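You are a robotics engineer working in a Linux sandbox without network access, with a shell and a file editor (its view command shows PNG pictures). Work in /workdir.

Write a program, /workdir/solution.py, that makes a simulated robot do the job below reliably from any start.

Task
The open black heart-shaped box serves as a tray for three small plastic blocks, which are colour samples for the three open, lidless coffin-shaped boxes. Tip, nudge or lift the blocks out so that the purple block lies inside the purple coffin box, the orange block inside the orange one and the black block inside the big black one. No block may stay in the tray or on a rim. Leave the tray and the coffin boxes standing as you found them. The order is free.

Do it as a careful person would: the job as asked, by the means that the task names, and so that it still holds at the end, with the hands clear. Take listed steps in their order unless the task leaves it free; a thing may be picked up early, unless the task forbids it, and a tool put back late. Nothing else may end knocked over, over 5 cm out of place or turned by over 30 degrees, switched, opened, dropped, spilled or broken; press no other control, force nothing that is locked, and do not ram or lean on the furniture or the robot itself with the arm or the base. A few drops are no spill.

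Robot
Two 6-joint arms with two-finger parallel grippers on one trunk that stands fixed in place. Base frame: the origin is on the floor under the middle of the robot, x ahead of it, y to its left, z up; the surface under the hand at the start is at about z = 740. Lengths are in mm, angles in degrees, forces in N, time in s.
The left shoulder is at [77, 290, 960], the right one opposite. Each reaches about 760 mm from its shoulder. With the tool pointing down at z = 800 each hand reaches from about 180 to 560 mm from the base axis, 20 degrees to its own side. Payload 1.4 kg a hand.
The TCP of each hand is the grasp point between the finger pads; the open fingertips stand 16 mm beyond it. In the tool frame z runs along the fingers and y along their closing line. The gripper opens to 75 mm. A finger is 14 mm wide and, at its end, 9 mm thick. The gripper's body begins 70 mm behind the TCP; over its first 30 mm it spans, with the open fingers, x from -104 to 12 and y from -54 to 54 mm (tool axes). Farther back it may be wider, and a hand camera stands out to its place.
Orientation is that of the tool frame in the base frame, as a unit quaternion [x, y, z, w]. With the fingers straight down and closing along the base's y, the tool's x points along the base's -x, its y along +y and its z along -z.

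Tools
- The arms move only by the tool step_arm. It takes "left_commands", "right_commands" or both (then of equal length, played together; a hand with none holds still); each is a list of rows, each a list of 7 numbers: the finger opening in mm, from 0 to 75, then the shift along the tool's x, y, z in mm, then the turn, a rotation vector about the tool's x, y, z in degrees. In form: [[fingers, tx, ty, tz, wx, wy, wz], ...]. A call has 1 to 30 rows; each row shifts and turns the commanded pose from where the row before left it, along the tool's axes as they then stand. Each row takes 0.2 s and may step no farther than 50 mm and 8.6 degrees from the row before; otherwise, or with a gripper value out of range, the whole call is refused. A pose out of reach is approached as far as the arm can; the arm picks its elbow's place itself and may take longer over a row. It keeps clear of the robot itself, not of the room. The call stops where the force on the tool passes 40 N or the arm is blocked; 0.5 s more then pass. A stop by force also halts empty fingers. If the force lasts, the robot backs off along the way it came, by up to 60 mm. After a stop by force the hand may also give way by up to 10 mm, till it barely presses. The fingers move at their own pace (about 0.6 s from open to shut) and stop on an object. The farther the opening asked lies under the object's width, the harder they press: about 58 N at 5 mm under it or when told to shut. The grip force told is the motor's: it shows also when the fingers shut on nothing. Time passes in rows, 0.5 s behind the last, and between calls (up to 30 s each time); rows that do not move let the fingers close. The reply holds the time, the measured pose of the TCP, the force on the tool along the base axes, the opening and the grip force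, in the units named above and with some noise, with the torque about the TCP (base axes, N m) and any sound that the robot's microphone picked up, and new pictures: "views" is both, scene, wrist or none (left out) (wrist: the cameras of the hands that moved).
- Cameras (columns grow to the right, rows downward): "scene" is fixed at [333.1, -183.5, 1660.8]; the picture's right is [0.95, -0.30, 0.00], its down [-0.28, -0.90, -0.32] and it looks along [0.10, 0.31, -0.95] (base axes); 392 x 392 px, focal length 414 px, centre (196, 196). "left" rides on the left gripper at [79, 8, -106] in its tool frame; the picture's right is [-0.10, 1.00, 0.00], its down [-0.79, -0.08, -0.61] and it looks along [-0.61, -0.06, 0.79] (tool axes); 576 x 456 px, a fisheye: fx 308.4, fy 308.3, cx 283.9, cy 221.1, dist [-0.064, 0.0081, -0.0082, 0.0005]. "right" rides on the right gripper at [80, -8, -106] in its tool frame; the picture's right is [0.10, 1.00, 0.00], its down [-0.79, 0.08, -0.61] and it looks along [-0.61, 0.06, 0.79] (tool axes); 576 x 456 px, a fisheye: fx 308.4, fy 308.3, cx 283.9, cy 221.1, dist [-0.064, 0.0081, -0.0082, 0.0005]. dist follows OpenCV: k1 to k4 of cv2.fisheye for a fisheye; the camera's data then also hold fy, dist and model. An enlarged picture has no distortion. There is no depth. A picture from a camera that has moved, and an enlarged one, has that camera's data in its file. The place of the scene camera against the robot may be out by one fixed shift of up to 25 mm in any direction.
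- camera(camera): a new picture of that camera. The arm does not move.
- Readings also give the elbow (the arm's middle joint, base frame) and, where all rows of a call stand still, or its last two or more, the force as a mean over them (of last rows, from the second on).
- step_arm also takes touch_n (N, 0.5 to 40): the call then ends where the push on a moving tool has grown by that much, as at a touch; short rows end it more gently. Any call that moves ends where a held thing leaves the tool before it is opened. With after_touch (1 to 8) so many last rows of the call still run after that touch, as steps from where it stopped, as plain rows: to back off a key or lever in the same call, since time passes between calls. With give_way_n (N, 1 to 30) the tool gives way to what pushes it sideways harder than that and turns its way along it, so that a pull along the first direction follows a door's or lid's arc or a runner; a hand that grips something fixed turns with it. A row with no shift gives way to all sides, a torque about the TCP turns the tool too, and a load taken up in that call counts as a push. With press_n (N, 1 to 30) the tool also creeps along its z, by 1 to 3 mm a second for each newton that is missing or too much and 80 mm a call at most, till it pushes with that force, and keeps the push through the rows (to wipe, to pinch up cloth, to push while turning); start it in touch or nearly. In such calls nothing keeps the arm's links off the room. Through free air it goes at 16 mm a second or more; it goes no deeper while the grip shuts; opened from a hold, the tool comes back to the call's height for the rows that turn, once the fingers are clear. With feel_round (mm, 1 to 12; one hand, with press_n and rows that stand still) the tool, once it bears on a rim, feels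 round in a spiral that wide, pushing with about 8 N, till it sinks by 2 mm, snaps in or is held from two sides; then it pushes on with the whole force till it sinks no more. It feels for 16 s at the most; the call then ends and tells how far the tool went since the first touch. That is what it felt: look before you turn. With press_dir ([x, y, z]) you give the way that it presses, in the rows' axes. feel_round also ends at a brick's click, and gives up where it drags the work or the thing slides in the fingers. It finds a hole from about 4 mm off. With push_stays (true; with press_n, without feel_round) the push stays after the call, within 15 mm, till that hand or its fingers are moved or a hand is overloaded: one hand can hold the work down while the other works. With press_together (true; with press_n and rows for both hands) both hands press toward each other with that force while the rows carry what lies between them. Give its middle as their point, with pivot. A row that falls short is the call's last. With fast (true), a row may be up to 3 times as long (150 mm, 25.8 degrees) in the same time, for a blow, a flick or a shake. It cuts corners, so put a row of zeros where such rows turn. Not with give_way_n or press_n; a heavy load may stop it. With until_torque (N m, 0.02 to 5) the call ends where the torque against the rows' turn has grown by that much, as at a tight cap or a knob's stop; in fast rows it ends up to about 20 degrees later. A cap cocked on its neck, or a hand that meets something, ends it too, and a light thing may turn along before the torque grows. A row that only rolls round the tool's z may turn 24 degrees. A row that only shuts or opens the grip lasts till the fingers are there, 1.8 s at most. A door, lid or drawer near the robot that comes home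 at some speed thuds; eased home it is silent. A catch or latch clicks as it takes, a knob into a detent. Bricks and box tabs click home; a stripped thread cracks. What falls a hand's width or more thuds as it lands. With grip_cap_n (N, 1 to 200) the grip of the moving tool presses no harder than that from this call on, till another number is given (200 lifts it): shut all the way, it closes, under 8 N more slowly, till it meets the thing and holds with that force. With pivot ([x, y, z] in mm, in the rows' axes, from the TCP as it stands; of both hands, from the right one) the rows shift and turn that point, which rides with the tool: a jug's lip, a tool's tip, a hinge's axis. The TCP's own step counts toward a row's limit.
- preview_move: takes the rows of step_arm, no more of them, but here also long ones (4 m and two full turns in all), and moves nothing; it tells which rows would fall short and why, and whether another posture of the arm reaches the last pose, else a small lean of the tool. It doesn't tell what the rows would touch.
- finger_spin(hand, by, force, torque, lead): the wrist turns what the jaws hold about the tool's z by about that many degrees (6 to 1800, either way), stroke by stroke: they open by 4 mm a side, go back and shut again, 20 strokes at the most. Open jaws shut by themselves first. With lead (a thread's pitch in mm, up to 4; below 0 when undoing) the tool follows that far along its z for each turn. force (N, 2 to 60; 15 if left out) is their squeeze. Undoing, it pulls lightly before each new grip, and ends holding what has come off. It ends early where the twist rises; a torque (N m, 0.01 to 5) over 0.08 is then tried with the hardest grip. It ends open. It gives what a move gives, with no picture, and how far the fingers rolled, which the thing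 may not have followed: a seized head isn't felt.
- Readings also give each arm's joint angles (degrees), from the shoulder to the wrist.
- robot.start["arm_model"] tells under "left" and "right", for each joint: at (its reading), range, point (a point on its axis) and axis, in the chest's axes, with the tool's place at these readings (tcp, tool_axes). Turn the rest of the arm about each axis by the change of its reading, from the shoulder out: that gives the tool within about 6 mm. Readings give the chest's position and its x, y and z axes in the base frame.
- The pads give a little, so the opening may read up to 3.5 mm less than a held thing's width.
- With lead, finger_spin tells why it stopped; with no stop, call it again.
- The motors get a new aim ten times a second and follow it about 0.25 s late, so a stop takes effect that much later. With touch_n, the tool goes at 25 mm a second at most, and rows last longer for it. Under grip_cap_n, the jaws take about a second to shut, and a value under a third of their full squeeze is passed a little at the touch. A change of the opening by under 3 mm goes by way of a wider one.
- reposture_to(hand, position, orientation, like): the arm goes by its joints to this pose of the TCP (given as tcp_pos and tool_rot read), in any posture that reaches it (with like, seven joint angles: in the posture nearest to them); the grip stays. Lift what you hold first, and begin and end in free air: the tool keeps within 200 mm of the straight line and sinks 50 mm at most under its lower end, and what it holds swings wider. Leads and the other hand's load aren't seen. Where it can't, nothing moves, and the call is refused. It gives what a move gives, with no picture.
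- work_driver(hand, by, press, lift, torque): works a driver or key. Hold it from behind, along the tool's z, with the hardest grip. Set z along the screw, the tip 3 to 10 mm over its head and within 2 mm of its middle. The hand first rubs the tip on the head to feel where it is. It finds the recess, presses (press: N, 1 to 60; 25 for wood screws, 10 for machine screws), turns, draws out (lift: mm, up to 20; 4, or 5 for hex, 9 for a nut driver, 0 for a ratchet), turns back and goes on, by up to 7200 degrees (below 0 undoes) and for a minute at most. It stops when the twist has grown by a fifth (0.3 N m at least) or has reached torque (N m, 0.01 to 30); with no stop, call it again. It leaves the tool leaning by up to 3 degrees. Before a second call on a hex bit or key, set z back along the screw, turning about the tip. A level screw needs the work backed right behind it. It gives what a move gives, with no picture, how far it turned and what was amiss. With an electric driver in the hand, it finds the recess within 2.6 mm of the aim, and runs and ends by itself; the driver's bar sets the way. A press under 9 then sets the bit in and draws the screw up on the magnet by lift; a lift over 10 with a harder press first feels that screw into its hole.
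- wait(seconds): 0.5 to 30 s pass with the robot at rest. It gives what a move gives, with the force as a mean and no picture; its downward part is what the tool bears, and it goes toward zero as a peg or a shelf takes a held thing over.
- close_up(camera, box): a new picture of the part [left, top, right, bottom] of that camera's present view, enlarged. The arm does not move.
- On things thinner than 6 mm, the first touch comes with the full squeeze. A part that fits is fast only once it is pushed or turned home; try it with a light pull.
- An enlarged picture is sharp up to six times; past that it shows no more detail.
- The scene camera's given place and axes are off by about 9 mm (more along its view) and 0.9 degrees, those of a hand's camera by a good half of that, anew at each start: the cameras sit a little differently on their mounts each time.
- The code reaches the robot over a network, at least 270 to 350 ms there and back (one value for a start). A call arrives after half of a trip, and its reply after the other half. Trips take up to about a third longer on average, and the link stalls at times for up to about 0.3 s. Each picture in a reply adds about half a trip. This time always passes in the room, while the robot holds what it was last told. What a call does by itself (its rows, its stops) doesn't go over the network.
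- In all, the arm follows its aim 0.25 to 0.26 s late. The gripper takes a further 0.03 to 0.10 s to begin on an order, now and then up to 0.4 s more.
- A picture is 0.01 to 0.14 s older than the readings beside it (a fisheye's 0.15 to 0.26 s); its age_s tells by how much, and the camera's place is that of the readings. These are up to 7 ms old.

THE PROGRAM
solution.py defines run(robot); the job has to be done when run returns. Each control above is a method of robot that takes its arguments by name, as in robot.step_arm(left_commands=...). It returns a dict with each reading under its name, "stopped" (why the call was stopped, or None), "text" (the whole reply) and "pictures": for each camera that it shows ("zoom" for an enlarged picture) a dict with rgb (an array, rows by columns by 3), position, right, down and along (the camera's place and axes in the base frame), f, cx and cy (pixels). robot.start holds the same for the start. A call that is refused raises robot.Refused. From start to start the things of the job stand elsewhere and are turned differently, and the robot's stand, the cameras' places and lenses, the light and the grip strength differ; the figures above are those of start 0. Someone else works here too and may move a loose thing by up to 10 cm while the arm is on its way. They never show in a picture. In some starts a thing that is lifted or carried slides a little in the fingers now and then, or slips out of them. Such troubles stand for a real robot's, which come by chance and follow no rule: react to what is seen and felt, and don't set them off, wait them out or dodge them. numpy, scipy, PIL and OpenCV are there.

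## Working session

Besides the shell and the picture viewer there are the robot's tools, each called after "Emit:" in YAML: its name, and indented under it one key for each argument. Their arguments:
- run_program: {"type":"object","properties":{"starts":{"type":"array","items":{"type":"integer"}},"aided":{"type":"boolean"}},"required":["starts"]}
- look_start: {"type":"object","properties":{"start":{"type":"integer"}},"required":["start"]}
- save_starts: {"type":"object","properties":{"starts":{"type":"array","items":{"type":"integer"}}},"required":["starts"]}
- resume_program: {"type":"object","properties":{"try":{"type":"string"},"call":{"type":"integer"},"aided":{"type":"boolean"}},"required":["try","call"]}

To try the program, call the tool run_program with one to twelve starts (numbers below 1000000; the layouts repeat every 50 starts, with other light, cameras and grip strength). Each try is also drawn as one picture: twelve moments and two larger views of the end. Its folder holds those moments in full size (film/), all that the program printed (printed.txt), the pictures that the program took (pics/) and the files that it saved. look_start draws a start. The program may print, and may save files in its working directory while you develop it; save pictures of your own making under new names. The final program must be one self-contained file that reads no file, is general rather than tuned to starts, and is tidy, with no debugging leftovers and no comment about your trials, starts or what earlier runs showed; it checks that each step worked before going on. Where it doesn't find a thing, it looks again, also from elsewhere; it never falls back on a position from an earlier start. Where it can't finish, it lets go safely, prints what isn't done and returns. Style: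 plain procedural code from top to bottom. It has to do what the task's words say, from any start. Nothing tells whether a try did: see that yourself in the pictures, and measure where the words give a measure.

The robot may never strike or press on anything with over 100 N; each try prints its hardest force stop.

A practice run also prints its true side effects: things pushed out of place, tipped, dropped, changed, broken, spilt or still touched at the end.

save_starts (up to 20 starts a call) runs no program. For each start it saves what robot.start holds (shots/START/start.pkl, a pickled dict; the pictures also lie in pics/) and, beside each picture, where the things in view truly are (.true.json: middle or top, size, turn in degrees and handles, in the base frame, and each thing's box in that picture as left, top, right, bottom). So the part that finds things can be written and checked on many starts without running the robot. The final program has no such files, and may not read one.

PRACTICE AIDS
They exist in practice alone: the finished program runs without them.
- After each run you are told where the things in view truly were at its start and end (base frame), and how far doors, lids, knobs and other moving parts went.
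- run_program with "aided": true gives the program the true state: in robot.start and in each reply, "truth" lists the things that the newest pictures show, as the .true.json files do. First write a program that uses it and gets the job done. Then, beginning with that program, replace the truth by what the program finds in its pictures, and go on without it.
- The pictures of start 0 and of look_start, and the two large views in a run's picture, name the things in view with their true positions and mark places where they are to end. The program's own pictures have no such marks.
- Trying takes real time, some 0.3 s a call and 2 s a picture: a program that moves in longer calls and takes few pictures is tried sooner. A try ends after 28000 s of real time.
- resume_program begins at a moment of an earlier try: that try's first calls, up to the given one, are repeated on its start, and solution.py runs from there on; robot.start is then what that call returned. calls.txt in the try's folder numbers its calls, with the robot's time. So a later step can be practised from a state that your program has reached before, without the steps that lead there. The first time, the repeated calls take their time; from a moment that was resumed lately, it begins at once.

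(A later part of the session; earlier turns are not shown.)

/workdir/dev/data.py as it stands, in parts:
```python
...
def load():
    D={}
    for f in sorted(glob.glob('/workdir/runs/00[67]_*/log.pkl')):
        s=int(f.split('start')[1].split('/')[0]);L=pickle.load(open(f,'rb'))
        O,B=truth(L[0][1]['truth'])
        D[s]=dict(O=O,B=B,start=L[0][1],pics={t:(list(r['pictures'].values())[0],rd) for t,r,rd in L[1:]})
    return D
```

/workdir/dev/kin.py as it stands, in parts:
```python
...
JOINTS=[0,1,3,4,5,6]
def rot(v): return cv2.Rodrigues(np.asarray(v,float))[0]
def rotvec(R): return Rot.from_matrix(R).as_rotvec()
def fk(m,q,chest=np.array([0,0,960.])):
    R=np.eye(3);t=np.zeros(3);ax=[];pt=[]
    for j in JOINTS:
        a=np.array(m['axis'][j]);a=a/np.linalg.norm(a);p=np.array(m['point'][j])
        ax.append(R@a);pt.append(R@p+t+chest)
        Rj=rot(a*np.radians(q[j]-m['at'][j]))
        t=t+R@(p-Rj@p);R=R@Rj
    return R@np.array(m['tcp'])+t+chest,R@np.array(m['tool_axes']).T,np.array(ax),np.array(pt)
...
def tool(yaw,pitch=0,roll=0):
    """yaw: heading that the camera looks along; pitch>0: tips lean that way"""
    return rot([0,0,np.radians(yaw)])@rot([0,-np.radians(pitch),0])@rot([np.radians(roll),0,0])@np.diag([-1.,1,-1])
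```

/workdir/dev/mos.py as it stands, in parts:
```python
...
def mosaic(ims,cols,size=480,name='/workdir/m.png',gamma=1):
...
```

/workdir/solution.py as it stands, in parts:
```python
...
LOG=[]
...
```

```bash
cd /workdir; cat dev/e2.py; cat dev/data.py; cat dev/mos.py; cat dev/t5.py
```

```text
def quat(R): return Rot.from_matrix(R).as_quat().tolist()
LOG=[]
S={}
def pose(side): return np.array(S['r'][side+'_tcp_pos']),Rot.from_quat(S['r'][side+'_tool_rot']).as_matrix()
def project(p,X):
    d=np.asarray(X)-p['position'];x,y,z=d@p['right'],d@p['down'],d@p['along']
    if 'dist' in p:
        r=np.hypot(x,y);t=np.arctan2(r,z);k=p['dist'];s=t*(1+k[0]*t**2+k[1]*t**4+k[2]*t**6+k[3]*t**8)/r
    else: s=1/z
    return np.array([p['cx']+p['f']*x*s,p['cy']+p['f']*y*s])
def zoom(robot,cam,pic,tag,X,half):
    c=project(pic,X);h,w=pic['rgb'].shape[:2]
    c=np.clip(c,half,[w-half,h-half])
    r=robot.close_up(camera=cam,box=[int(c[0]-half),int(c[1]-half),int(c[0]+half),int(c[1]+half)])
    LOG.append((tag,r,S['r']))
def move(robot,side,p,R,w,views=None):
    P,Q=pose(side);v=rotvec(Q.T@R)
    n=int(max(np.linalg.norm(p-P)/30,np.degrees(np.linalg.norm(v))/6))+1
    rows=[[w,*((Q@rot(v*i/n)).T@(p-P)/n),*np.degrees(v/n)] for i in range(n)]+[[w,0,0,0,0,0,0]]
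    S['r']=robot.step_arm(**{side+'_commands':[[float(x) for x in r] for r in rows]},**({'views':views} if views else {}))
    P,Q=pose(side)
    return S['r']
def run(robot):
    S['r']=robot.start;m=robot.start['arm_model']['left']
    LOG.append(('start',robot.start,robot.start))
    for side,sg in[('left',1),('right',-1)]:
        S['r']=robot.reposture_to(hand=side,position=[320,sg*330,1010],orientation=quat(tool(sg*5,15)))
    r=robot.camera(camera='scene');LOG.append(('scene',r,S['r']));sc=r['pictures']['scene']
    T=robot.start['truth'];T=T['things'] if isinstance(T,dict) else T
    O={}
    for t in T:
        if t['name']=='heart box':O['tray']=t
        if t['name']=='coffin box':O['black']=t
        if t['name']=='small coffin box':O['purple' if t['size'][1]>112 else 'orange']=t
    for k,t in O.items(): zoom(robot,'scene',sc,'scene_'+k,t['centre'],48)
    c=np.array(O['tray']['centre']);yaw=O['tray']['yaw']+90
    u=np.array([np.cos(np.radians(yaw)),np.sin(np.radians(yaw)),0])
    def look(tag,p,R,w,X,half):
        r=move(robot,'left',p,R,w,'wrist');LOG.append((tag,r,r))
        zoom(robot,'left',r['pictures']['left'],tag+'_z',X if X is not None else pose('left')[0],half)
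    look('survey',c-u*60+[0,0,160],tool(yaw,15),75,None,110)
    look('hover',c-u*10+[0,0,70],tool(yaw,25),34,c,130)
    look('low',c-u*0+[0,0,45],tool(yaw,25),34,c,130)
    move(robot,'left',c+[0,0,110],tool(yaw,25),13)
    for k in ['purple','black','orange']:
        if k not in O: continue
        p=np.array(O[k]['centre']);p[2]=850
        hd=np.degrees(np.arctan2(p[1]-300,p[0]-60));p[:2]-=25*np.array([np.cos(np.radians(hd)),np.sin(np.radians(hd))])
        for pitch in range(15,66,5):
            q,e=ik(m,p,tool(hd,pitch),margin=8)
            if e<1:break

        look('over_'+k,p,tool(hd,pitch),13,O[k]['centre'],130)
    move(robot,'left',np.array([400,150,950.]),tool(-20,15),75)
    pickle.dump(LOG,open('log.pkl','wb'))
import pickle,glob,numpy as np,json
def truth(T):
    T=T['things'] if isinstance(T,dict) else T
    O={};B=[]
    for t in T:
        if t['name']=='heart box':O['tray']=t
        if t['name']=='coffin box':O['black']=t
        if t['name']=='small coffin box':O['purple' if t['size'][1]>112 else 'orange']=t
        if t['name'].startswith('broken'):B.append(t)
    return O,B
def load():
    D={}
    for f in sorted(glob.glob('/workdir/runs/00[67]_*/log.pkl')):
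        s=int(f.split('start')[1].split('/')[0]);L=pickle.load(open(f,'rb'))
        O,B=truth(L[0][1]['truth'])
        D[s]=dict(O=O,B=B,start=L[0][1],pics={t:(list(r['pictures'].values())[0],rd) for t,r,rd in L[1:]})
    return D
import cv2,numpy as np
def mosaic(ims,cols,size=480,name='/workdir/m.png',gamma=1):
    out=[]
    for i in ims:
        s=size/max(i.shape[:2]);i=cv2.resize(i,None,fx=s,fy=s,interpolation=cv2.INTER_AREA if s<1 else cv2.INTER_CUBIC)
        if i.ndim==2:i=np.dstack([i]*3)
        out.append(np.pad(i[:size,:size],((0,max(0,size-i.shape[0])),(0,max(0,size-i.shape[1])),(0,0))))
    while len(out)%cols: out.append(out[0]*0)
    m=np.vstack([np.hstack(out[i:i+cols]) for i in range(0,len(out),cols)])
    m=(255*(m/255.)**gamma).astype(np.uint8)
    cv2.imwrite(name,m[...,::-1])
from vis import *
from data import *
from mos import *
np.set_printoptions(precision=1,suppress=True,linewidth=170)
D=load();ims=[]
def pose(rd): return np.array(rd['left_tcp_pos']),Rot.from_quat(rd['left_tool_rot']).as_matrix()
for s,d in D.items():
    BT={}
    t=d['O']['tray'];B=sorted(d['B'],key=lambda b:(np.array(b['centre'][:2])-t['centre'][:2])@rot2(np.radians(t['yaw']))[:,0])
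    BT=dict(zip(['purple','black','orange'],B))
    for tag,main in[('hover','tray'),('low','tray'),('scene_tray','tray'),('scene_black','black'),('scene_purple','purple'),('over_orange','orange')]:
        T={k:make_box(k,[*t['centre'][:2],np.radians(t['yaw'])]) for k,t in d['O'].items()};A=list(T.values())
        pic,rd=d['pics'][tag];v=make_view(pic);P,R=pose(rd);t0=time.time()
        if tag.startswith('scene'):
            p=search_box(v,main,T[main]['pose'][:2],55,[T[main]['pose'][2]])[0][1];v['C'][:2]+=T[main]['pose'][:2]-p[:2]
            fit(v,[T[main]],A,np.r_[T[main]['pose'][:2],740],(.5,15),(.01,1),14);z=v
        else:
            mask_hand(v,P,R,rd['left_gripper_width'])
            E,dd=fit(v,A,A,P,(3,12),(.5,.5),20,200);P=P+dd
            z=make_view(d['pics'][tag+'_z'][0]);z['C'],z['R']=v['C'].copy(),v['R'].copy();mask_hand(z,P,E@R,rd['left_gripper_width'])
            fit(z,A,A,P,(.5,2),(.5,.5),3,10)
        o='%d %-12s %.2f'%(s,tag,support(z,T[main],A)[0]);t1=time.time();bl=[]
        for c in(BT if main=='tray' else [main]):
            f=search_block(z,c,743,T[main]['pose'][:2],55,A,T[main])
            if not f: o+=' none';continue
            b=f[0];bl.append(b);far=[g['score'] for g in f if np.linalg.norm(g['pose'][:2]-b['pose'][:2])>8];oth=[g['score'] for g in f if g['size']!=b['size']]
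            o+=' | %s h%d %.2f (%.2f %.2f)'%(c[:2],b['height'],b['score'],max(far+[0]),max(oth+[0]))
            if main=='tray':o+=' %s %.0f'%(b['pose'][:2]-BT[c]['centre'][:2],(np.degrees(b['pose'][2])-BT[c]['yaw']+90)%180-90)
        print(o,'%.1f %.1f'%(t1-t0,time.time()-t1))
```

```bash
cd /workdir/dev; cat > v1.py <<'E'
from data import *
from mos import *
D=load();ims=[]
for s in (0,27,33):
    d=D[s]
    for t in ('scene','hover','hover_z','over_black_z'):
        ims.append(d['pics'][t][0]['rgb'])
mosaic(ims,4,440)
E
python v1.py
```

```text
(no output)
```

View /workdir/m.png

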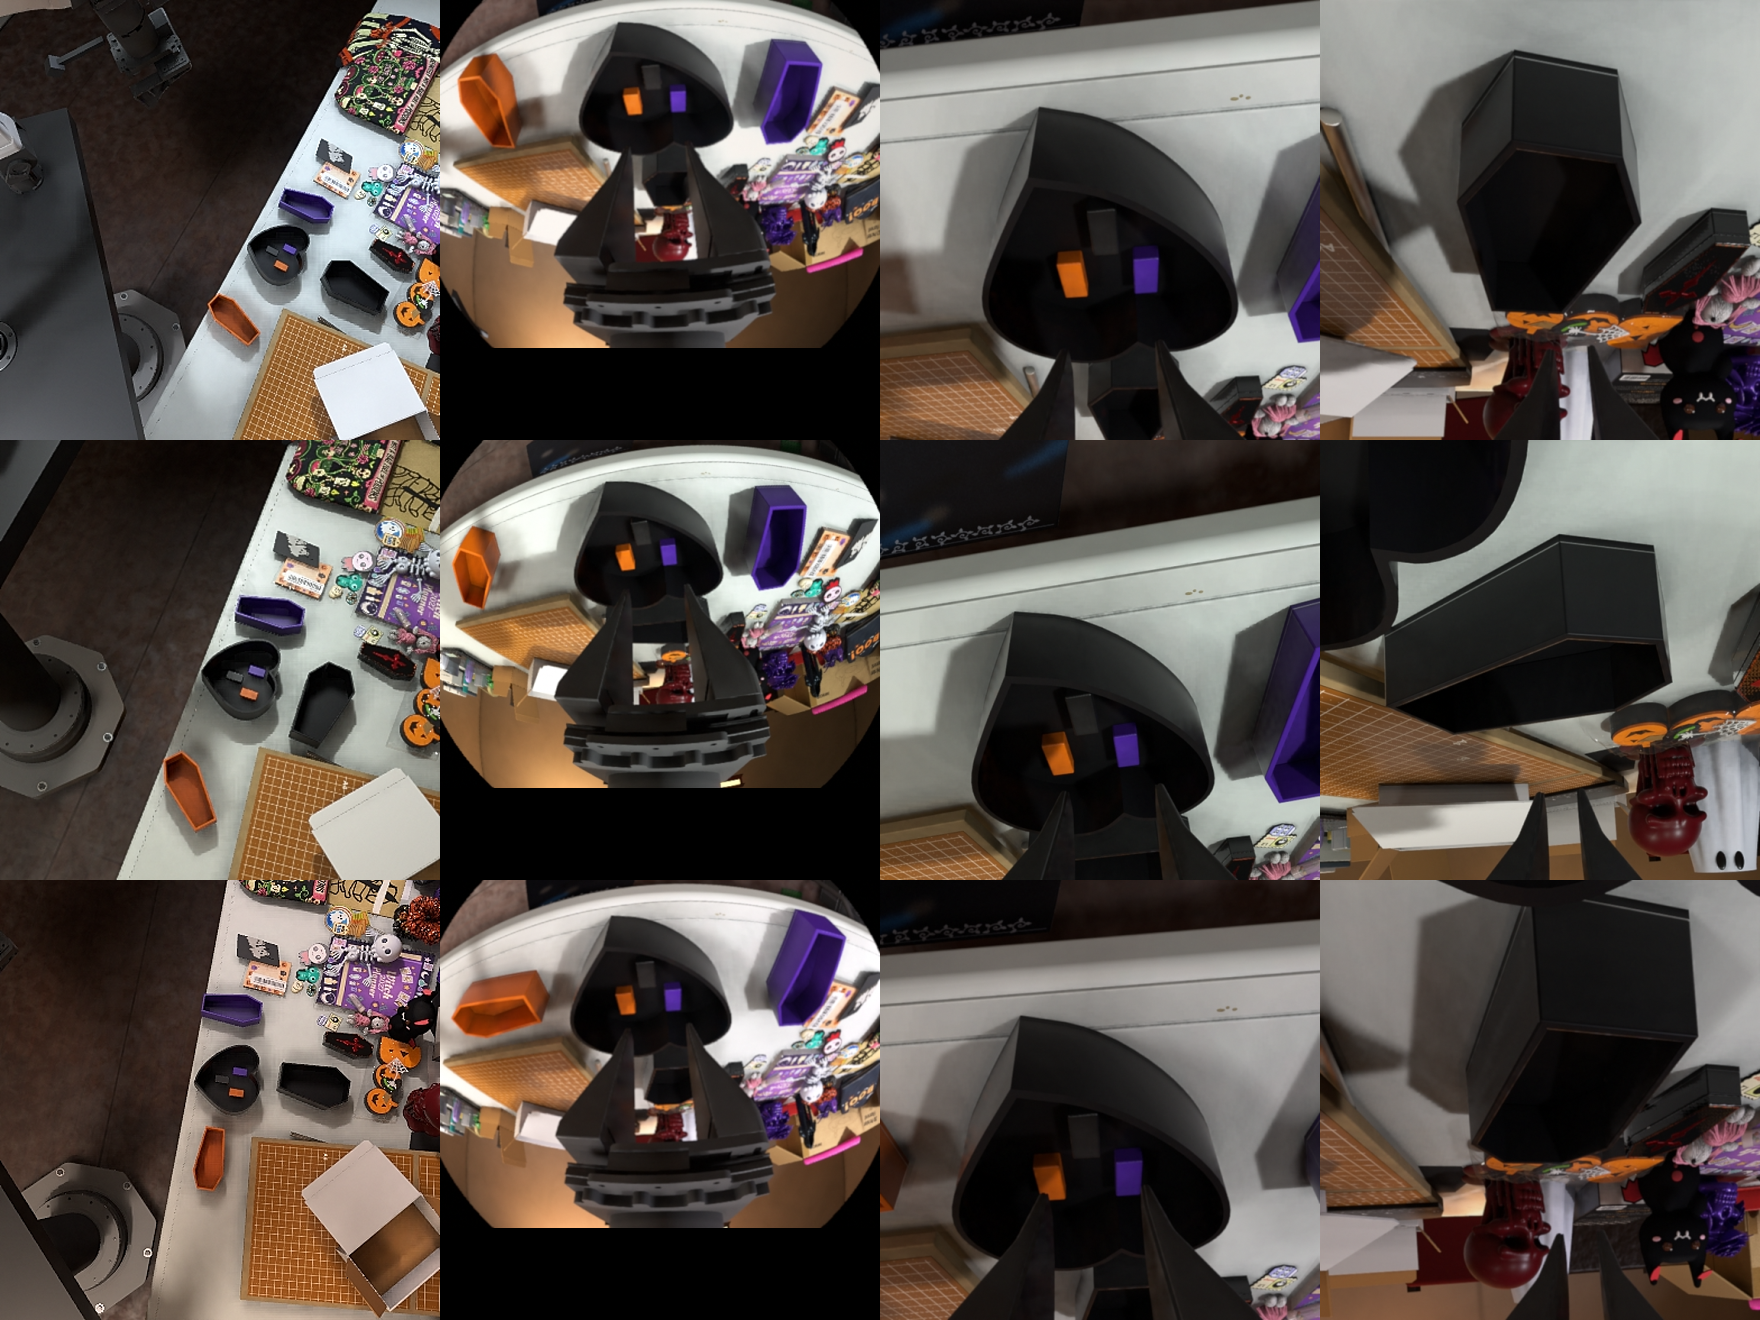

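```bash
cd /workdir/dev; cat > e3.py <<'E'
def quat(R): return Rot.from_matrix(R).as_quat().tolist()
S={};LOG=[]
def pose(): return np.array(S['r']['left_tcp_pos']),Rot.from_quat(S['r']['left_tool_rot']).as_matrix()
def note(tag):
    m=S['m'];q=np.array(S['r']['left_joint angles']);P,Q=pose();_,_,ax,pt=fk(m,q)
    J=np.vstack([np.cross(ax,P-pt).T,ax.T]);e=np.r_[S['p']-P,rotvec(S['R']@Q.T)]
    lag=np.degrees(np.linalg.solve(J,e))
    LOG.append((tag,S['p'].copy(),S['R'].copy(),{k:v for k,v in S['r'].items() if k not in('pictures','truth')}))
    print('%-8s t%.1f'%(tag,S['r']['clock']),'e',e[:3],'lag',np.round(lag,2).tolist(),'dq',np.round(q[JOINTS]-S.get('q',q)[JOINTS],1).tolist(),'F',S['r']['left_force'],S['r']['stopped'] or '');S['q']=q
def move(robot,tag,p,R=None,step=30,**kw):
    P,Q=S['p'],S['R'];R=Q if R is None else R;v=rotvec(Q.T@R);w=30
    n=int(max(np.linalg.norm(p-P)/step,np.degrees(np.linalg.norm(v))/6))+1
    rows=[[w,*((Q@rot(v*i/n)).T@(p-P)/n),*np.degrees(v/n)] for i in range(n)]
    S['r']=robot.step_arm(left_commands=[[float(x) for x in r] for r in rows],**kw);S['p'],S['R']=np.array(p,float),R
    note(tag)
def run(robot):
    np.set_printoptions(precision=1,suppress=True)
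    S['m']=robot.start['arm_model']['left']
    robot.reposture_to(hand='right',position=[320,-330,1010],orientation=quat(tool(-5,15)))
    S['p'],S['R']=np.array([320,330,1010.]),tool(5,15)
    S['r']=robot.reposture_to(hand='left',position=S['p'].tolist(),orientation=quat(S['R']));note('park')
    T=robot.start['truth'];T=T['things'] if isinstance(T,dict) else T
    t=[t for t in T if t['name']=='heart box'][0];c=np.array(t['centre']);yaw=t['yaw']+90
    u=np.array([np.cos(np.radians(yaw)),np.sin(np.radians(yaw)),0]);v=np.array([-u[1],u[0],0])
    move(robot,'go',c+[0,0,130],tool(yaw,25))
    S['r']=robot.wait(seconds=1);note('wait1');S['r']=robot.wait(seconds=5);note('wait5')
    for tag,d in[('z-30',[0,0,-30])]+[('z+3',[0,0,3])]*5+[('u+30',u*30)]+[('u-3',-u*3)]*4+[('v+30',v*30)]+[('v-3',-v*3)]*4+[('z+30',[0,0,30]),('v-40',-v*40),('u-40',-u*40),('z-40',[0,0,-40])]:
        move(robot,tag,S['p']+d)
    p=c+v*-100-u*20;p[2]=830;move(robot,'side',p)
    p[2]=790;move(robot,'down',p.copy())
    p[2]=730;move(robot,'touch',p.copy(),step=3,touch_n=3);print(S['r']['left_tcp_pos'],S['r']['text'][:600])
    S['p']=pose()[0]
    move(robot,'0',S['p']+[0,0,0]);print(S['r']['left_tcp_pos'])
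    for i in range(6): move(robot,'z+3',S['p']+[0,0,3]);print(S['r']['left_tcp_pos'])
    move(robot,'up',S['p']+[0,0,100])
    pickle.dump(LOG,open('log.pkl','wb'))
E
cat kin.py e3.py > ../solution.py
```

```text
(no output)
```

Emit:
run_program:
  starts: [0]
  aided: true

```text
start 0: the program ran to its end; ended at 50 s after 36 calls; force stops 0; side effects: none; picture: runs/008_start0/film.png
truly, at the start (base frame, mm): broken-off print support middle [488.0, 49.0, 748.0], turned -45.0 degrees; coffin box middle [620.0, -65.0, 759.0], turned 49.0 degrees; broken-off print support middle [523.0, 42.0, 748.0], turned -45.0 degrees; small coffin box middle [588.0, 123.0, 755.0], turned -135.0 degrees; broken-off print support middle [495.0, 14.0, 748.0], turned -45.0 degrees; small coffin box middle [371.0, -61.0, 755.0], turned 31.0 degrees; heart box middle [496.0, 43.0, 761.0], turned -135.0 degrees; tuck of the large white mailer box middle [551.0, -196.0, 806.0], turned to 86.0 degrees (shut 0.0, open 90.0); right dust flap of the large white mailer box middle [467.0, -364.0, 844.0], turned to 125.0 degrees (shut 0.0, open 200.0); lid of the large white mailer box middle [554.0, -256.0, 817.0], turned to 192.4 degrees (shut 0.0, open 205.0); steel rod middle [563.0, -142.0, 744.0], turned -135.0 degrees; small coffin box lid middle [128.0, -407.0, 745.0], turned -135.0 degrees; sticky note pack middle [676.0, 167.0, 744.0], turned -135.0 degrees
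truly, at the end (base frame, mm): broken-off print support middle [488.0, 49.0, 748.0], turned -45.0 degrees; coffin box middle [620.0, -65.0, 759.0], turned 49.0 degrees; broken-off print support middle [523.0, 42.0, 748.0], turned -45.0 degrees; small coffin box middle [588.0, 123.0, 755.0], turned -135.0 degrees; broken-off print support middle [495.0, 14.0, 748.0], turned -45.0 degrees; small coffin box middle [409.0, -38.0, 755.0], turned 29.0 degrees; heart box middle [496.0, 43.0, 761.0], turned -135.0 degrees; right dust flap of the large white mailer box middle [467.0, -364.0, 844.0], turned to 125.0 degrees (shut 0.0, open 200.0); tuck of the large white mailer box middle [551.0, -196.0, 806.0], turned to 86.0 degrees (shut 0.0, open 90.0); steel rod middle [563.0, -142.0, 744.0], turned -135.0 degrees; lid of the large white mailer box middle [554.0, -256.0, 817.0], turned to 192.4 degrees (shut 0.0, open 205.0); right dust flap of the brown mailer box middle [412.0, -547.0, 810.0], turned to 96.0 degrees (shut 0.0, open 200.0); tuck of the brown mailer box middle [503.0, -551.0, 884.0], turned to 78.0 degrees (shut 0.0, open 90.0); power key of the postal scale middle [261.0, -537.0, 759.0], slid to -0.0 (shut 0.0, open 2.0); large white mailer box middle [559.0, -361.0, 794.0], turned -177.0 degrees; small coffin box lid middle [128.0, -407.0, 745.0], turned -135.0 degrees
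truly, parts that move: tuck of the large white mailer box turns from 0 (shut) to 90 (open) degrees: 86 at the start, 86 to 86 on the way, 86 at the end; right dust flap of the large white mailer box turns from 0 (shut) to 200 (open) degrees: 125 at the start, 125 to 125 on the way, 125 at the end; lid of the large white mailer box turns from 0 (shut) to 205 (open) degrees: 192.4 at the start, 192.4 to 192.4 on the way, 192.4 at the end; right dust flap of the brown mailer box turns from 0 (shut) to 200 (open) degrees: 96 at the start, 96 to 96 on the way, 96 at the end; tuck of the brown mailer box turns from 0 (shut) to 90 (open) degrees: 78 at the start, 78 to 78 on the way, 78 at the end; power key of the postal scale slides from 0 (shut) to 2 (open) mm: -0 at the start, -0 to -0 on the way, -0 at the end; lid of the brown mailer box turns from 0 (shut) to 205 (open) degrees: 104 at the start, 104 to 104 on the way, 104 at the end; pill case lid turns from 0 (shut) to 115 (open) degrees: -0 at the start, -0 to -0 on the way, -0 at the end
2, 0.42, -0.14, -0.23, -0.55] dq [-0.2, 0.1, 6.2, -8.0, 0.0, -0.1] F [-0.5, -0.9, 2.0] 
side     t38.0 e [-0.3  2.1 -7.4] lag [-0.13, 0.84, 0.24, -0.38, 0.12, -0.03] dq [9.8, 0.7, 7.9, -8.8, 3.9, 8.7] F [-2.2, 3.3, 2.2] 
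down     t39.2 e [-0.9  2.1 -6.1] lag [-0.07, 0.74, 0.09, -0.14, 0.11, -0.13] dq [-0.1, 4.2, 3.2, -7.3, -0.1, 0.0] F [-1.4, 1.7, 3.2] 
touch    t40.5 e [ -0.5   1.5 -63.7] lag [-0.03, 7.37, 3.5, -10.29, 0.17, -0.1] dq [0.0, 0.2, 0.2, -0.4, 0.0, 0.0] F [1.3, -2.3, -0.4] stopped in row 2 (left hand): the force on the tool changed by as much as was asked; the commanded pose now lies on the row's line, as far along as the tool got
[411.6, -15.1, 793.7] clock: 40.5
left_tcp_pos: [411.6, -15.1, 793.7]
left_tool_rot: [0.373, 0.901, -0.086, 0.204]
left_force: [1.3, -2.3, -0.4]
left_ft_torque: [0.0, -0.01, 0.03]
left_gripper_width: 29.9
left_grasp_force: 0.0
left_joint angles: [41.6, 40.7, 0.0, 94.2, 19.5, 88.4, -3.0]
left_elbow: [203.5, 170.4, 1159.0]
right_tcp_pos: [320.2, -330.9, 1009.5]
right_tool_rot: [0.044, 0.991, -0.008, 0.129]
right_force: [-0.8, 0.2, -0.2]
right_ft_torque: [-0.01, 0.0, 0.01]
right_gripper_width: 75.0
right_grasp_force: 0.1
right_joint angles: [-6.6, -5.9, 0.0, 102.8, 68.4, 89.8, -1.6]
right_elbow: [52.5, -298.1, 1223.8]
0        t41.6 e [ 2.4 -2.   0.2] lag [0.04, 0.35, -0.6, -0.08, 0.12, -0.09] dq [0.0, 0.0, -0.2, 1.1, 0.0, 0.0] F [-0.1, -0.3, -0.9] 
[409.2, -13.1, 793.5]
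z+3      t42.7 e [ 3.2 -2.8  3.2] lag [0.03, 0.05, -0.79, 0.15, 0.11, 0.01] dq [0.0, 0.0, -0.1, 0.4, 0.0, 0.0] F [-1.9, 1.0, -0.6] 
[408.4, -12.3, 793.5]
z+3      t43.7 e [ 2.3 -2.6  4. ] lag [0.09, -0.18, -0.57, 0.17, 0.13, 0.07] dq [0.0, 0.0, -0.4, 0.5, 0.0, -0.1] F [2.9, -1.5, -2.2] 
[409.3, -12.5, 795.7]
z+3      t44.8 e [ 3.4 -2.7  6.7] lag [0.01, -0.57, -0.49, 0.1, 0.1, -0.05] dq [0.0, 0.0, -0.2, 0.6, 0.0, 0.1] F [0.2, 0.1, -3.4] 
[408.2, -12.4, 796.0]
z+3      t45.8 e [ 3.1 -3.1  7.5] lag [0.09, -0.71, -0.41, 0.06, 0.16, 0.02] dq [0.0, -0.2, -0.3, 0.5, 0.0, -0.1] F [0.4, -0.1, -2.3] 
[408.5, -12.0, 798.2]
z+3      t46.9 e [ 3.1 -2.9  7.5] lag [0.07, -0.73, -0.39, 0.05, 0.16, 0.0] dq [0.0, -0.3, -0.2, 0.5, 0.0, 0.0] F [0.0, -0.3, -2.4] 
[408.5, -12.2, 801.2]
z+3      t48.0 e [ 3.2 -2.8  7.3] lag [0.05, -0.69, -0.39, 0.02, 0.15, -0.01] dq [0.0, -0.4, -0.3, 0.6, 0.0, 0.0] F [0.5, -0.2, -2.3] 
[408.4, -12.3, 804.4]
up       t49.6 e [ 1.3 -1.8  6.7] lag [0.1, -0.63, -0.34, 0.01, 0.16, 0.18] dq [-0.1, -6.9, -12.7, 19.6, 0.0, -0.1] F [-4.0, 4.4, -2.6]
```

```bash
cd /workdir; head -32 runs/008_start0/printed.txt | cut -c1-170; ls runs/008_start0 runs/008_start0/film
```

```text
park     t2.9 e [-1.8  0.   0.5] lag [-0.14, -0.52, 0.36, -0.0, -0.21, -0.2] dq [0.0, 0.0, 0.0, 0.0, 0.0, 0.0] F [5.1, -1.2, 1.8] 
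go       t6.1 e [-0.1 -1.6 -4. ] lag [0.08, 0.89, -0.72, 0.41, -0.38, -0.52] dq [35.9, 46.4, -33.0, -23.3, -5.9, -12.2] F [-8.4, 4.6, -0.4] 
wait1    t8.0 e [-0.1 -1.4 -4.2] lag [0.06, 0.87, -0.64, 0.36, -0.39, -0.54] dq [0.1, 0.0, -0.1, 0.0, 0.0, 0.0] F [-5.0, 3.1, -1.1] 
wait5    t13.8 e [-0.1 -1.1 -4.2] lag [0.03, 0.82, -0.56, 0.31, -0.39, -0.47] dq [0.0, 0.0, 0.0, 0.0, 0.0, 0.0] F [-4.7, 2.9, -1.1] 
z-30     t15.1 e [-2.4  0.1 -8.4] lag [0.03, 0.65, 0.63, -0.48, -0.44, -0.58] dq [0.0, 1.6, 3.4, -5.1, 0.0, 0.0] F [0.9, -0.1, 1.7] 
z+3      t16.3 e [-2.3  0.  -5.6] lag [0.03, 0.54, 0.17, 0.1, -0.44, -0.57] dq [0.0, -0.1, 0.0, 0.0, 0.0, 0.0] F [-1.0, 0.4, 0.9] 
z+3      t17.4 e [-2.1 -0.6 -2.5] lag [0.05, 0.27, -0.01, 0.3, -0.49, -0.42] dq [-0.1, 0.0, 0.0, 0.1, 0.0, 0.0] F [0.7, -0.5, 0.4] 
z+3      t18.4 e [-0.2 -1.   0.6] lag [0.04, 0.25, -0.6, 0.57, -0.34, -0.49] dq [0.1, 0.0, -0.2, 0.6, 0.0, 0.0] F [-3.7, 2.8, -0.3] 
z+3      t19.4 e [-2.1 -1.3 -0.2] lag [0.17, 0.14, -0.29, 0.59, -0.34, -0.48] dq [-0.2, 0.0, -0.8, 0.6, 0.0, -0.1] F [0.3, 0.6, -1.7] 
z+3      t20.6 e [-0.2 -0.8  3. ] lag [-0.01, -0.12, -0.48, 0.58, -0.44, -0.51] dq [0.2, 0.1, -0.1, 0.5, 0.0, 0.0] F [-7.8, 4.8, -2.2] 
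u+30     t21.6 e [-2.7 -0.6 -6.1] lag [0.18, 0.66, -0.02, 0.29, -0.07, 0.01] dq [0.7, 7.3, -14.7, 6.3, 0.0, 0.5] F [-8.6, 5.4, -1.3] 
u-3      t22.8 e [-2.3 -0.2 -2.2] lag [0.11, -0.12, 0.64, -0.18, -0.14, -0.06] dq [0.0, -0.1, 0.9, -0.2, 0.0, -0.1] F [8.7, -4.9, 1.6] 
u-3      t23.9 e [ 0.3 -0.9  5.6] lag [0.04, -0.97, 0.66, -0.52, -0.12, -0.15] dq [0.0, 0.0, 1.6, -0.3, 0.0, 0.0] F [6.0, -2.5, -0.3] 
u-3      t25.0 e [ 0.5 -0.4  7.5] lag [-0.01, -1.17, 0.59, -0.37, -0.16, -0.34] dq [0.0, -0.8, 1.7, -0.9, 0.0, 0.0] F [7.8, -4.2, 0.4] 
u-3      t26.0 e [ 1.1 -0.6  6.9] lag [-0.03, -0.97, 0.36, -0.33, -0.16, -0.36] dq [-0.1, -1.0, 1.6, -0.6, 0.0, 0.0] F [5.6, -3.6, -0.8] 
v+30     t27.1 e [-0.1  1.6 -7.2] lag [-0.26, 1.47, -1.29, 1.13, -0.49, -0.48] dq [-3.1, 0.4, -3.3, 1.2, -1.2, -2.9] F [-9.7, 4.1, -1.5] 
v-3      t28.2 e [-1.9 -0.  -7.6] lag [-0.0, 1.2, -0.72, 0.79, -0.38, -0.24] dq [0.1, -0.1, 0.0, 0.0, 0.0, 0.1] F [-1.0, 0.6, 1.8] 
v-3      t29.3 e [-2.5 -0.8 -6.4] lag [0.15, 0.83, -0.28, 0.48, -0.16, -0.02] dq [0.2, 0.1, 0.1, 0.0, 0.1, 0.1] F [0.2, 1.8, 2.3] 
v-3      t30.4 e [-1.2 -1.5 -4.1] lag [0.21, 0.67, -0.4, 0.3, 0.01, -0.01] dq [0.2, -0.1, 0.5, 0.0, 0.0, 0.2] F [0.2, 0.0, 0.6] 
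v-3      t31.4 e [-1.9 -1.5 -4. ] lag [0.25, 0.35, 0.18, -0.08, 0.04, 0.04] dq [0.3, 0.0, 0.0, 0.0, 0.0, 0.3] F [2.3, 0.2, 1.1] 
z+30     t32.7 e [-1.1 -1.6  1.6] lag [0.23, 0.08, -0.54, 0.56, 0.09, 0.14] dq [0.0, 0.1, -5.7, 6.1, 0.0, -0.1] F [-4.8, 3.1, -2.0] 
v-40     t34.0 e [-0.1 -0.5  6.7] lag [0.07, -1.04, 0.48, -0.27, 0.05, -0.05] dq [4.6, -2.4, 5.2, -2.3, 1.8, 4.3] F [10.6, -6.1, 1.7] 
u-40     t35.2 e [1.2 3.9 5. ] lag [-0.5, -1.0, 0.61, -0.16, -0.23, -0.58] dq [-0.4, -10.3, 17.1, -7.0, -0.1, -0.4] F [6.4, -5.0, 0.4] 
z-40     t36.5 e [-1.1  3.4 -8.7] lag [-0.3, 0.82, 0.42, -0.14, -0.23, -0.55] dq [-0.2, 0.1, 6.2, -8.0, 0.0, -0.1] F [-0.5, -0.9, 2.0] 
side     t38.0 e [-0.3  2.1 -7.4] lag [-0.13, 0.84, 0.24, -0.38, 0.12, -0.03] dq [9.8, 0.7, 7.9, -8.8, 3.9, 8.7] F [-2.2, 3.3, 2.2] 
down     t39.2 e [-0.9  2.1 -6.1] lag [-0.07, 0.74, 0.09, -0.14, 0.11, -0.13] dq [-0.1, 4.2, 3.2, -7.3, -0.1, 0.0] F [-1.4, 1.7, 3.2] 
touch    t40.5 e [ -0.5   1.5 -63.7] lag [-0.03, 7.37, 3.5, -10.29, 0.17, -0.1] dq [0.0, 0.2, 0.2, -0.4, 0.0, 0.0] F [1.3, -2.3, -0.4] stopped in row 2 (left hand): the f
[411.6, -15.1, 793.7] clock: 40.5
left_tcp_pos: [411.6, -15.1, 793.7]
left_tool_rot: [0.373, 0.901, -0.086, 0.204]
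left_force: [1.3, -2.3, -0.4]
left_ft_torque: [0.0, -0.01, 0.03]
runs/008_start0:
calls.txt
film
film.png
log.pkl
pics
printed.txt
solution.py

runs/008_start0/film:
00_0s.png
01_6s.png
02_14s.png
03_14s.png
04_20s.png
05_25s.png
06_31s.png
07_37s.png
08_43s.png
09_43s.png
10_48s.png
11_50s.png
```

View /workdir/runs/008_start0/film.png

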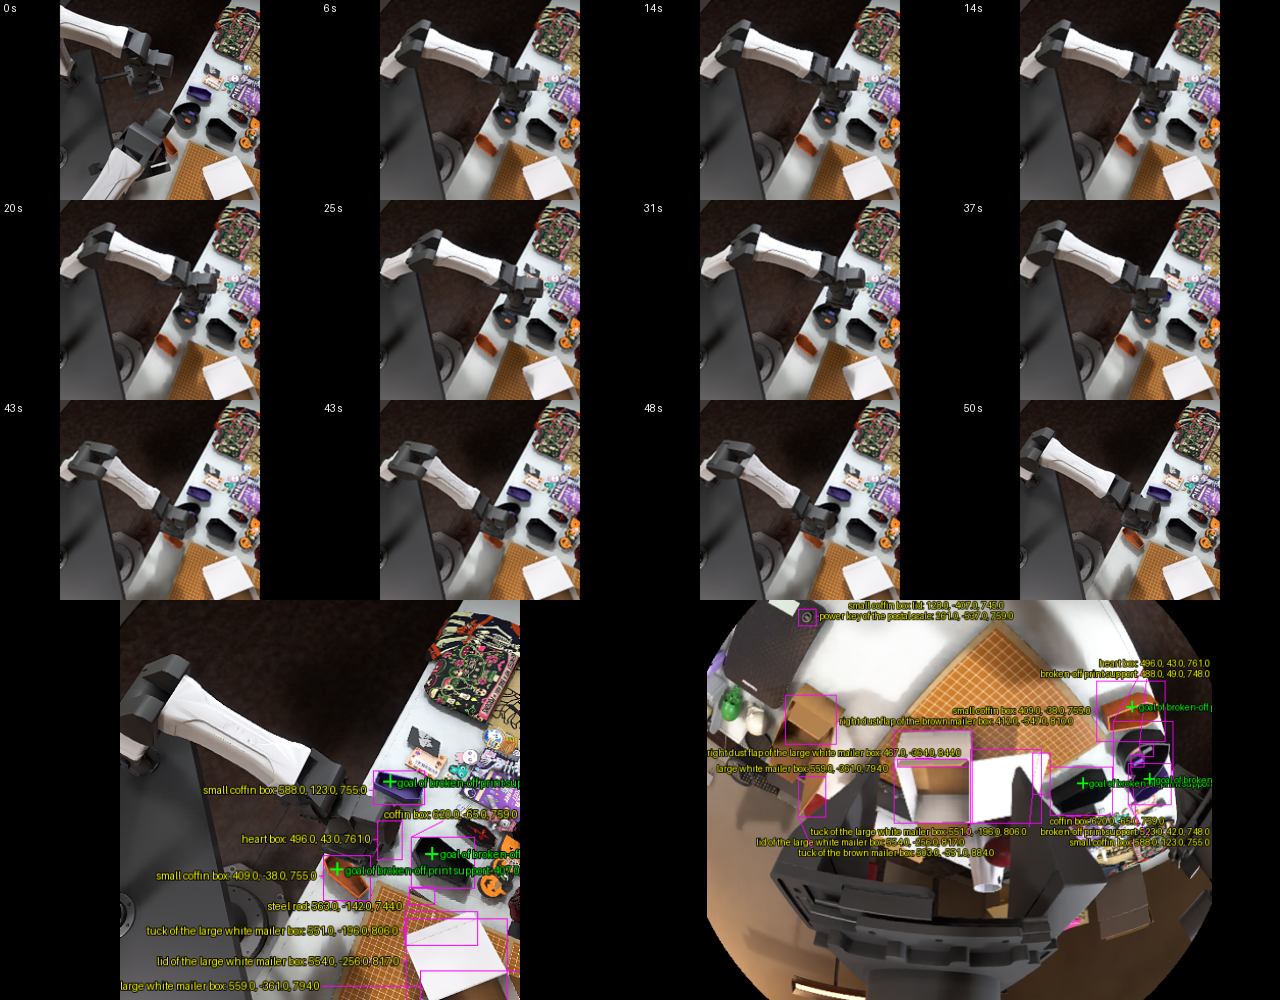

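```bash
cd /workdir/dev; cat > v2.py <<'E'
from vis import *
from data import *
from mos import *
D=load();ims=[]
for t in ('hover_z','scene_tray','scene_black'):
  for s in D:
    im=D[s]['pics'][t][0]['rgb'].astype(np.float32)
    if t=='hover_z': im=im[190:450,160:420]
    else: im=im[60:330,60:330]
    ims.append(np.uint8(np.clip(im/ (90 if t=='hover_z' else 110),0,1)**.8*255))
mosaic(ims,6,300)
for s in D:
    m=D[s]['start']['arm_model']['left'];o=[]
    for t in('scene','hover','over_black','over_orange'):
        rd=D[s]['pics'][t][1];P,R,_,_=fk(m,rd['left_joint angles']);o.append(np.round(P-rd['left_tcp_pos'],1).tolist())
    print(s,o,rd['chest position'],rd['chest axes'])
print(m['range'],m['at'],m['axis'])
print({k:np.round(v,1).tolist() for k,v in pickle.load(open('shapes1.pkl','rb')).items()})
E
python v2.py
```

```text
27 [[-0.3, -0.1, 0.1], [-0.1, -0.5, 0.0], [-0.4, -0.4, -0.3], [-0.2, 0.2, -0.0]] [-0.1, -0.0, 959.9] [[1.0, 0.0, 0.0], [0.0, 1.0, 0.0], [0.0, 0.0, 1.0]]
0 [[0.0, 0.0, 0.1], [0.2, 0.2, -0.0], [-0.2, 0.4, -0.9], [0.3, -0.0, 0.1]] [-0.0, -0.1, 960.0] [[1.0, 0.0, 0.0], [0.0, 1.0, 0.0], [0.0, 0.0, 1.0]]
14 [[0.0, -0.0, 0.2], [-0.6, -0.1, 0.2], [0.4, 0.0, 0.6], [0.3, 0.3, -0.7]] [0.0, -0.0, 959.9] [[1.0, 0.0, 0.0], [0.0, 1.0, 0.0], [0.0, 0.0, 1.0]]
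33 [[-0.0, -0.3, -0.4], [0.0, -0.3, 0.1], [-0.0, 0.2, 0.0], [0.0, 0.1, 0.4]] [0.1, -0.0, 960.0] [[1.0, 0.0, 0.0], [0.0, 1.0, 0.0], [0.0, 0.0, 1.0]]
5 [[0.1, 0.3, -0.0], [-0.2, 0.5, 0.1], [0.3, 0.2, 0.2], [0.1, 0.3, -0.1]] [-0.1, -0.0, 960.1] [[1.0, 0.0, 0.0], [0.0, 1.0, 0.0], [0.0, 0.0, 1.0]]
8 [[0.1, 0.0, 0.3], [0.0, 0.0, -0.1], [0.3, 0.2, 0.2], [0.2, -0.2, 0.3]] [0.1, -0.1, 960.0] [[1.0, 0.0, 0.0], [0.0, 1.0, 0.0], [0.0, 0.0, 1.0]]
[[-148.0, 173.0], [-88.0, 118.0], [0.0, 0.0], [2.0, 175.0], [-88.0, 88.0], [2.0, 178.0], [-118.0, 118.0]] [30.2, 14.18, 0.0, 90.95, 74.66, 90.3, 30.22] [[0.0, 0.0, -1.0], [0.503, 0.8643, 0.0], [0.0, 0.0, 0.0], [0.503, 0.8643, 0.0], [0.503, 0.8643, 0.0], [0.8643, -0.503, 0.0038], [-0.0059, -0.0026, 1.0]]
{'tray': [[20.9, -59.2], [28.6, -49.2], [36.2, -39.4], [43.5, -29.5], [50.3, -19.3], [56.3, -8.9], [60.8, 1.9], [62.8, 13.1], [61.7, 24.4], [57.3, 35.3], [49.7, 44.8], [39.6, 51.9], [28.1, 56.5], [16.0, 58.1], [4.2, 56.2], [-6.1, 50.6], [-13.0, 41.5], [-22.5, 49.0], [-34.4, 51.0], [-46.0, 48.0], [-55.4, 40.5], [-61.1, 30.2], [-62.4, 18.4], [-60.0, 6.5], [-55.1, -4.8], [-48.5, -15.4], [-40.6, -25.0], [-31.9, -33.6], [-22.5, -41.4], [-12.5, -47.9], [-1.8, -53.0], [9.4, -56.6]], 'black': [[-35.9, -61.1], [10.2, -63.8], [37.9, 28.3], [23.0, 59.8], [-13.5, 63.7], [-36.3, 36.0]], 'purple': [[-7.1, -56.7], [26.5, -52.7], [26.3, 28.1], [10.5, 56.2], [-18.9, 52.8], [-27.2, 21.1]], 'orange': [[-19.3, -53.6], [14.3, -54.8], [26.9, 23.5], [16.2, 53.8], [-13.3, 54.9], [-26.4, 25.7]]}
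```

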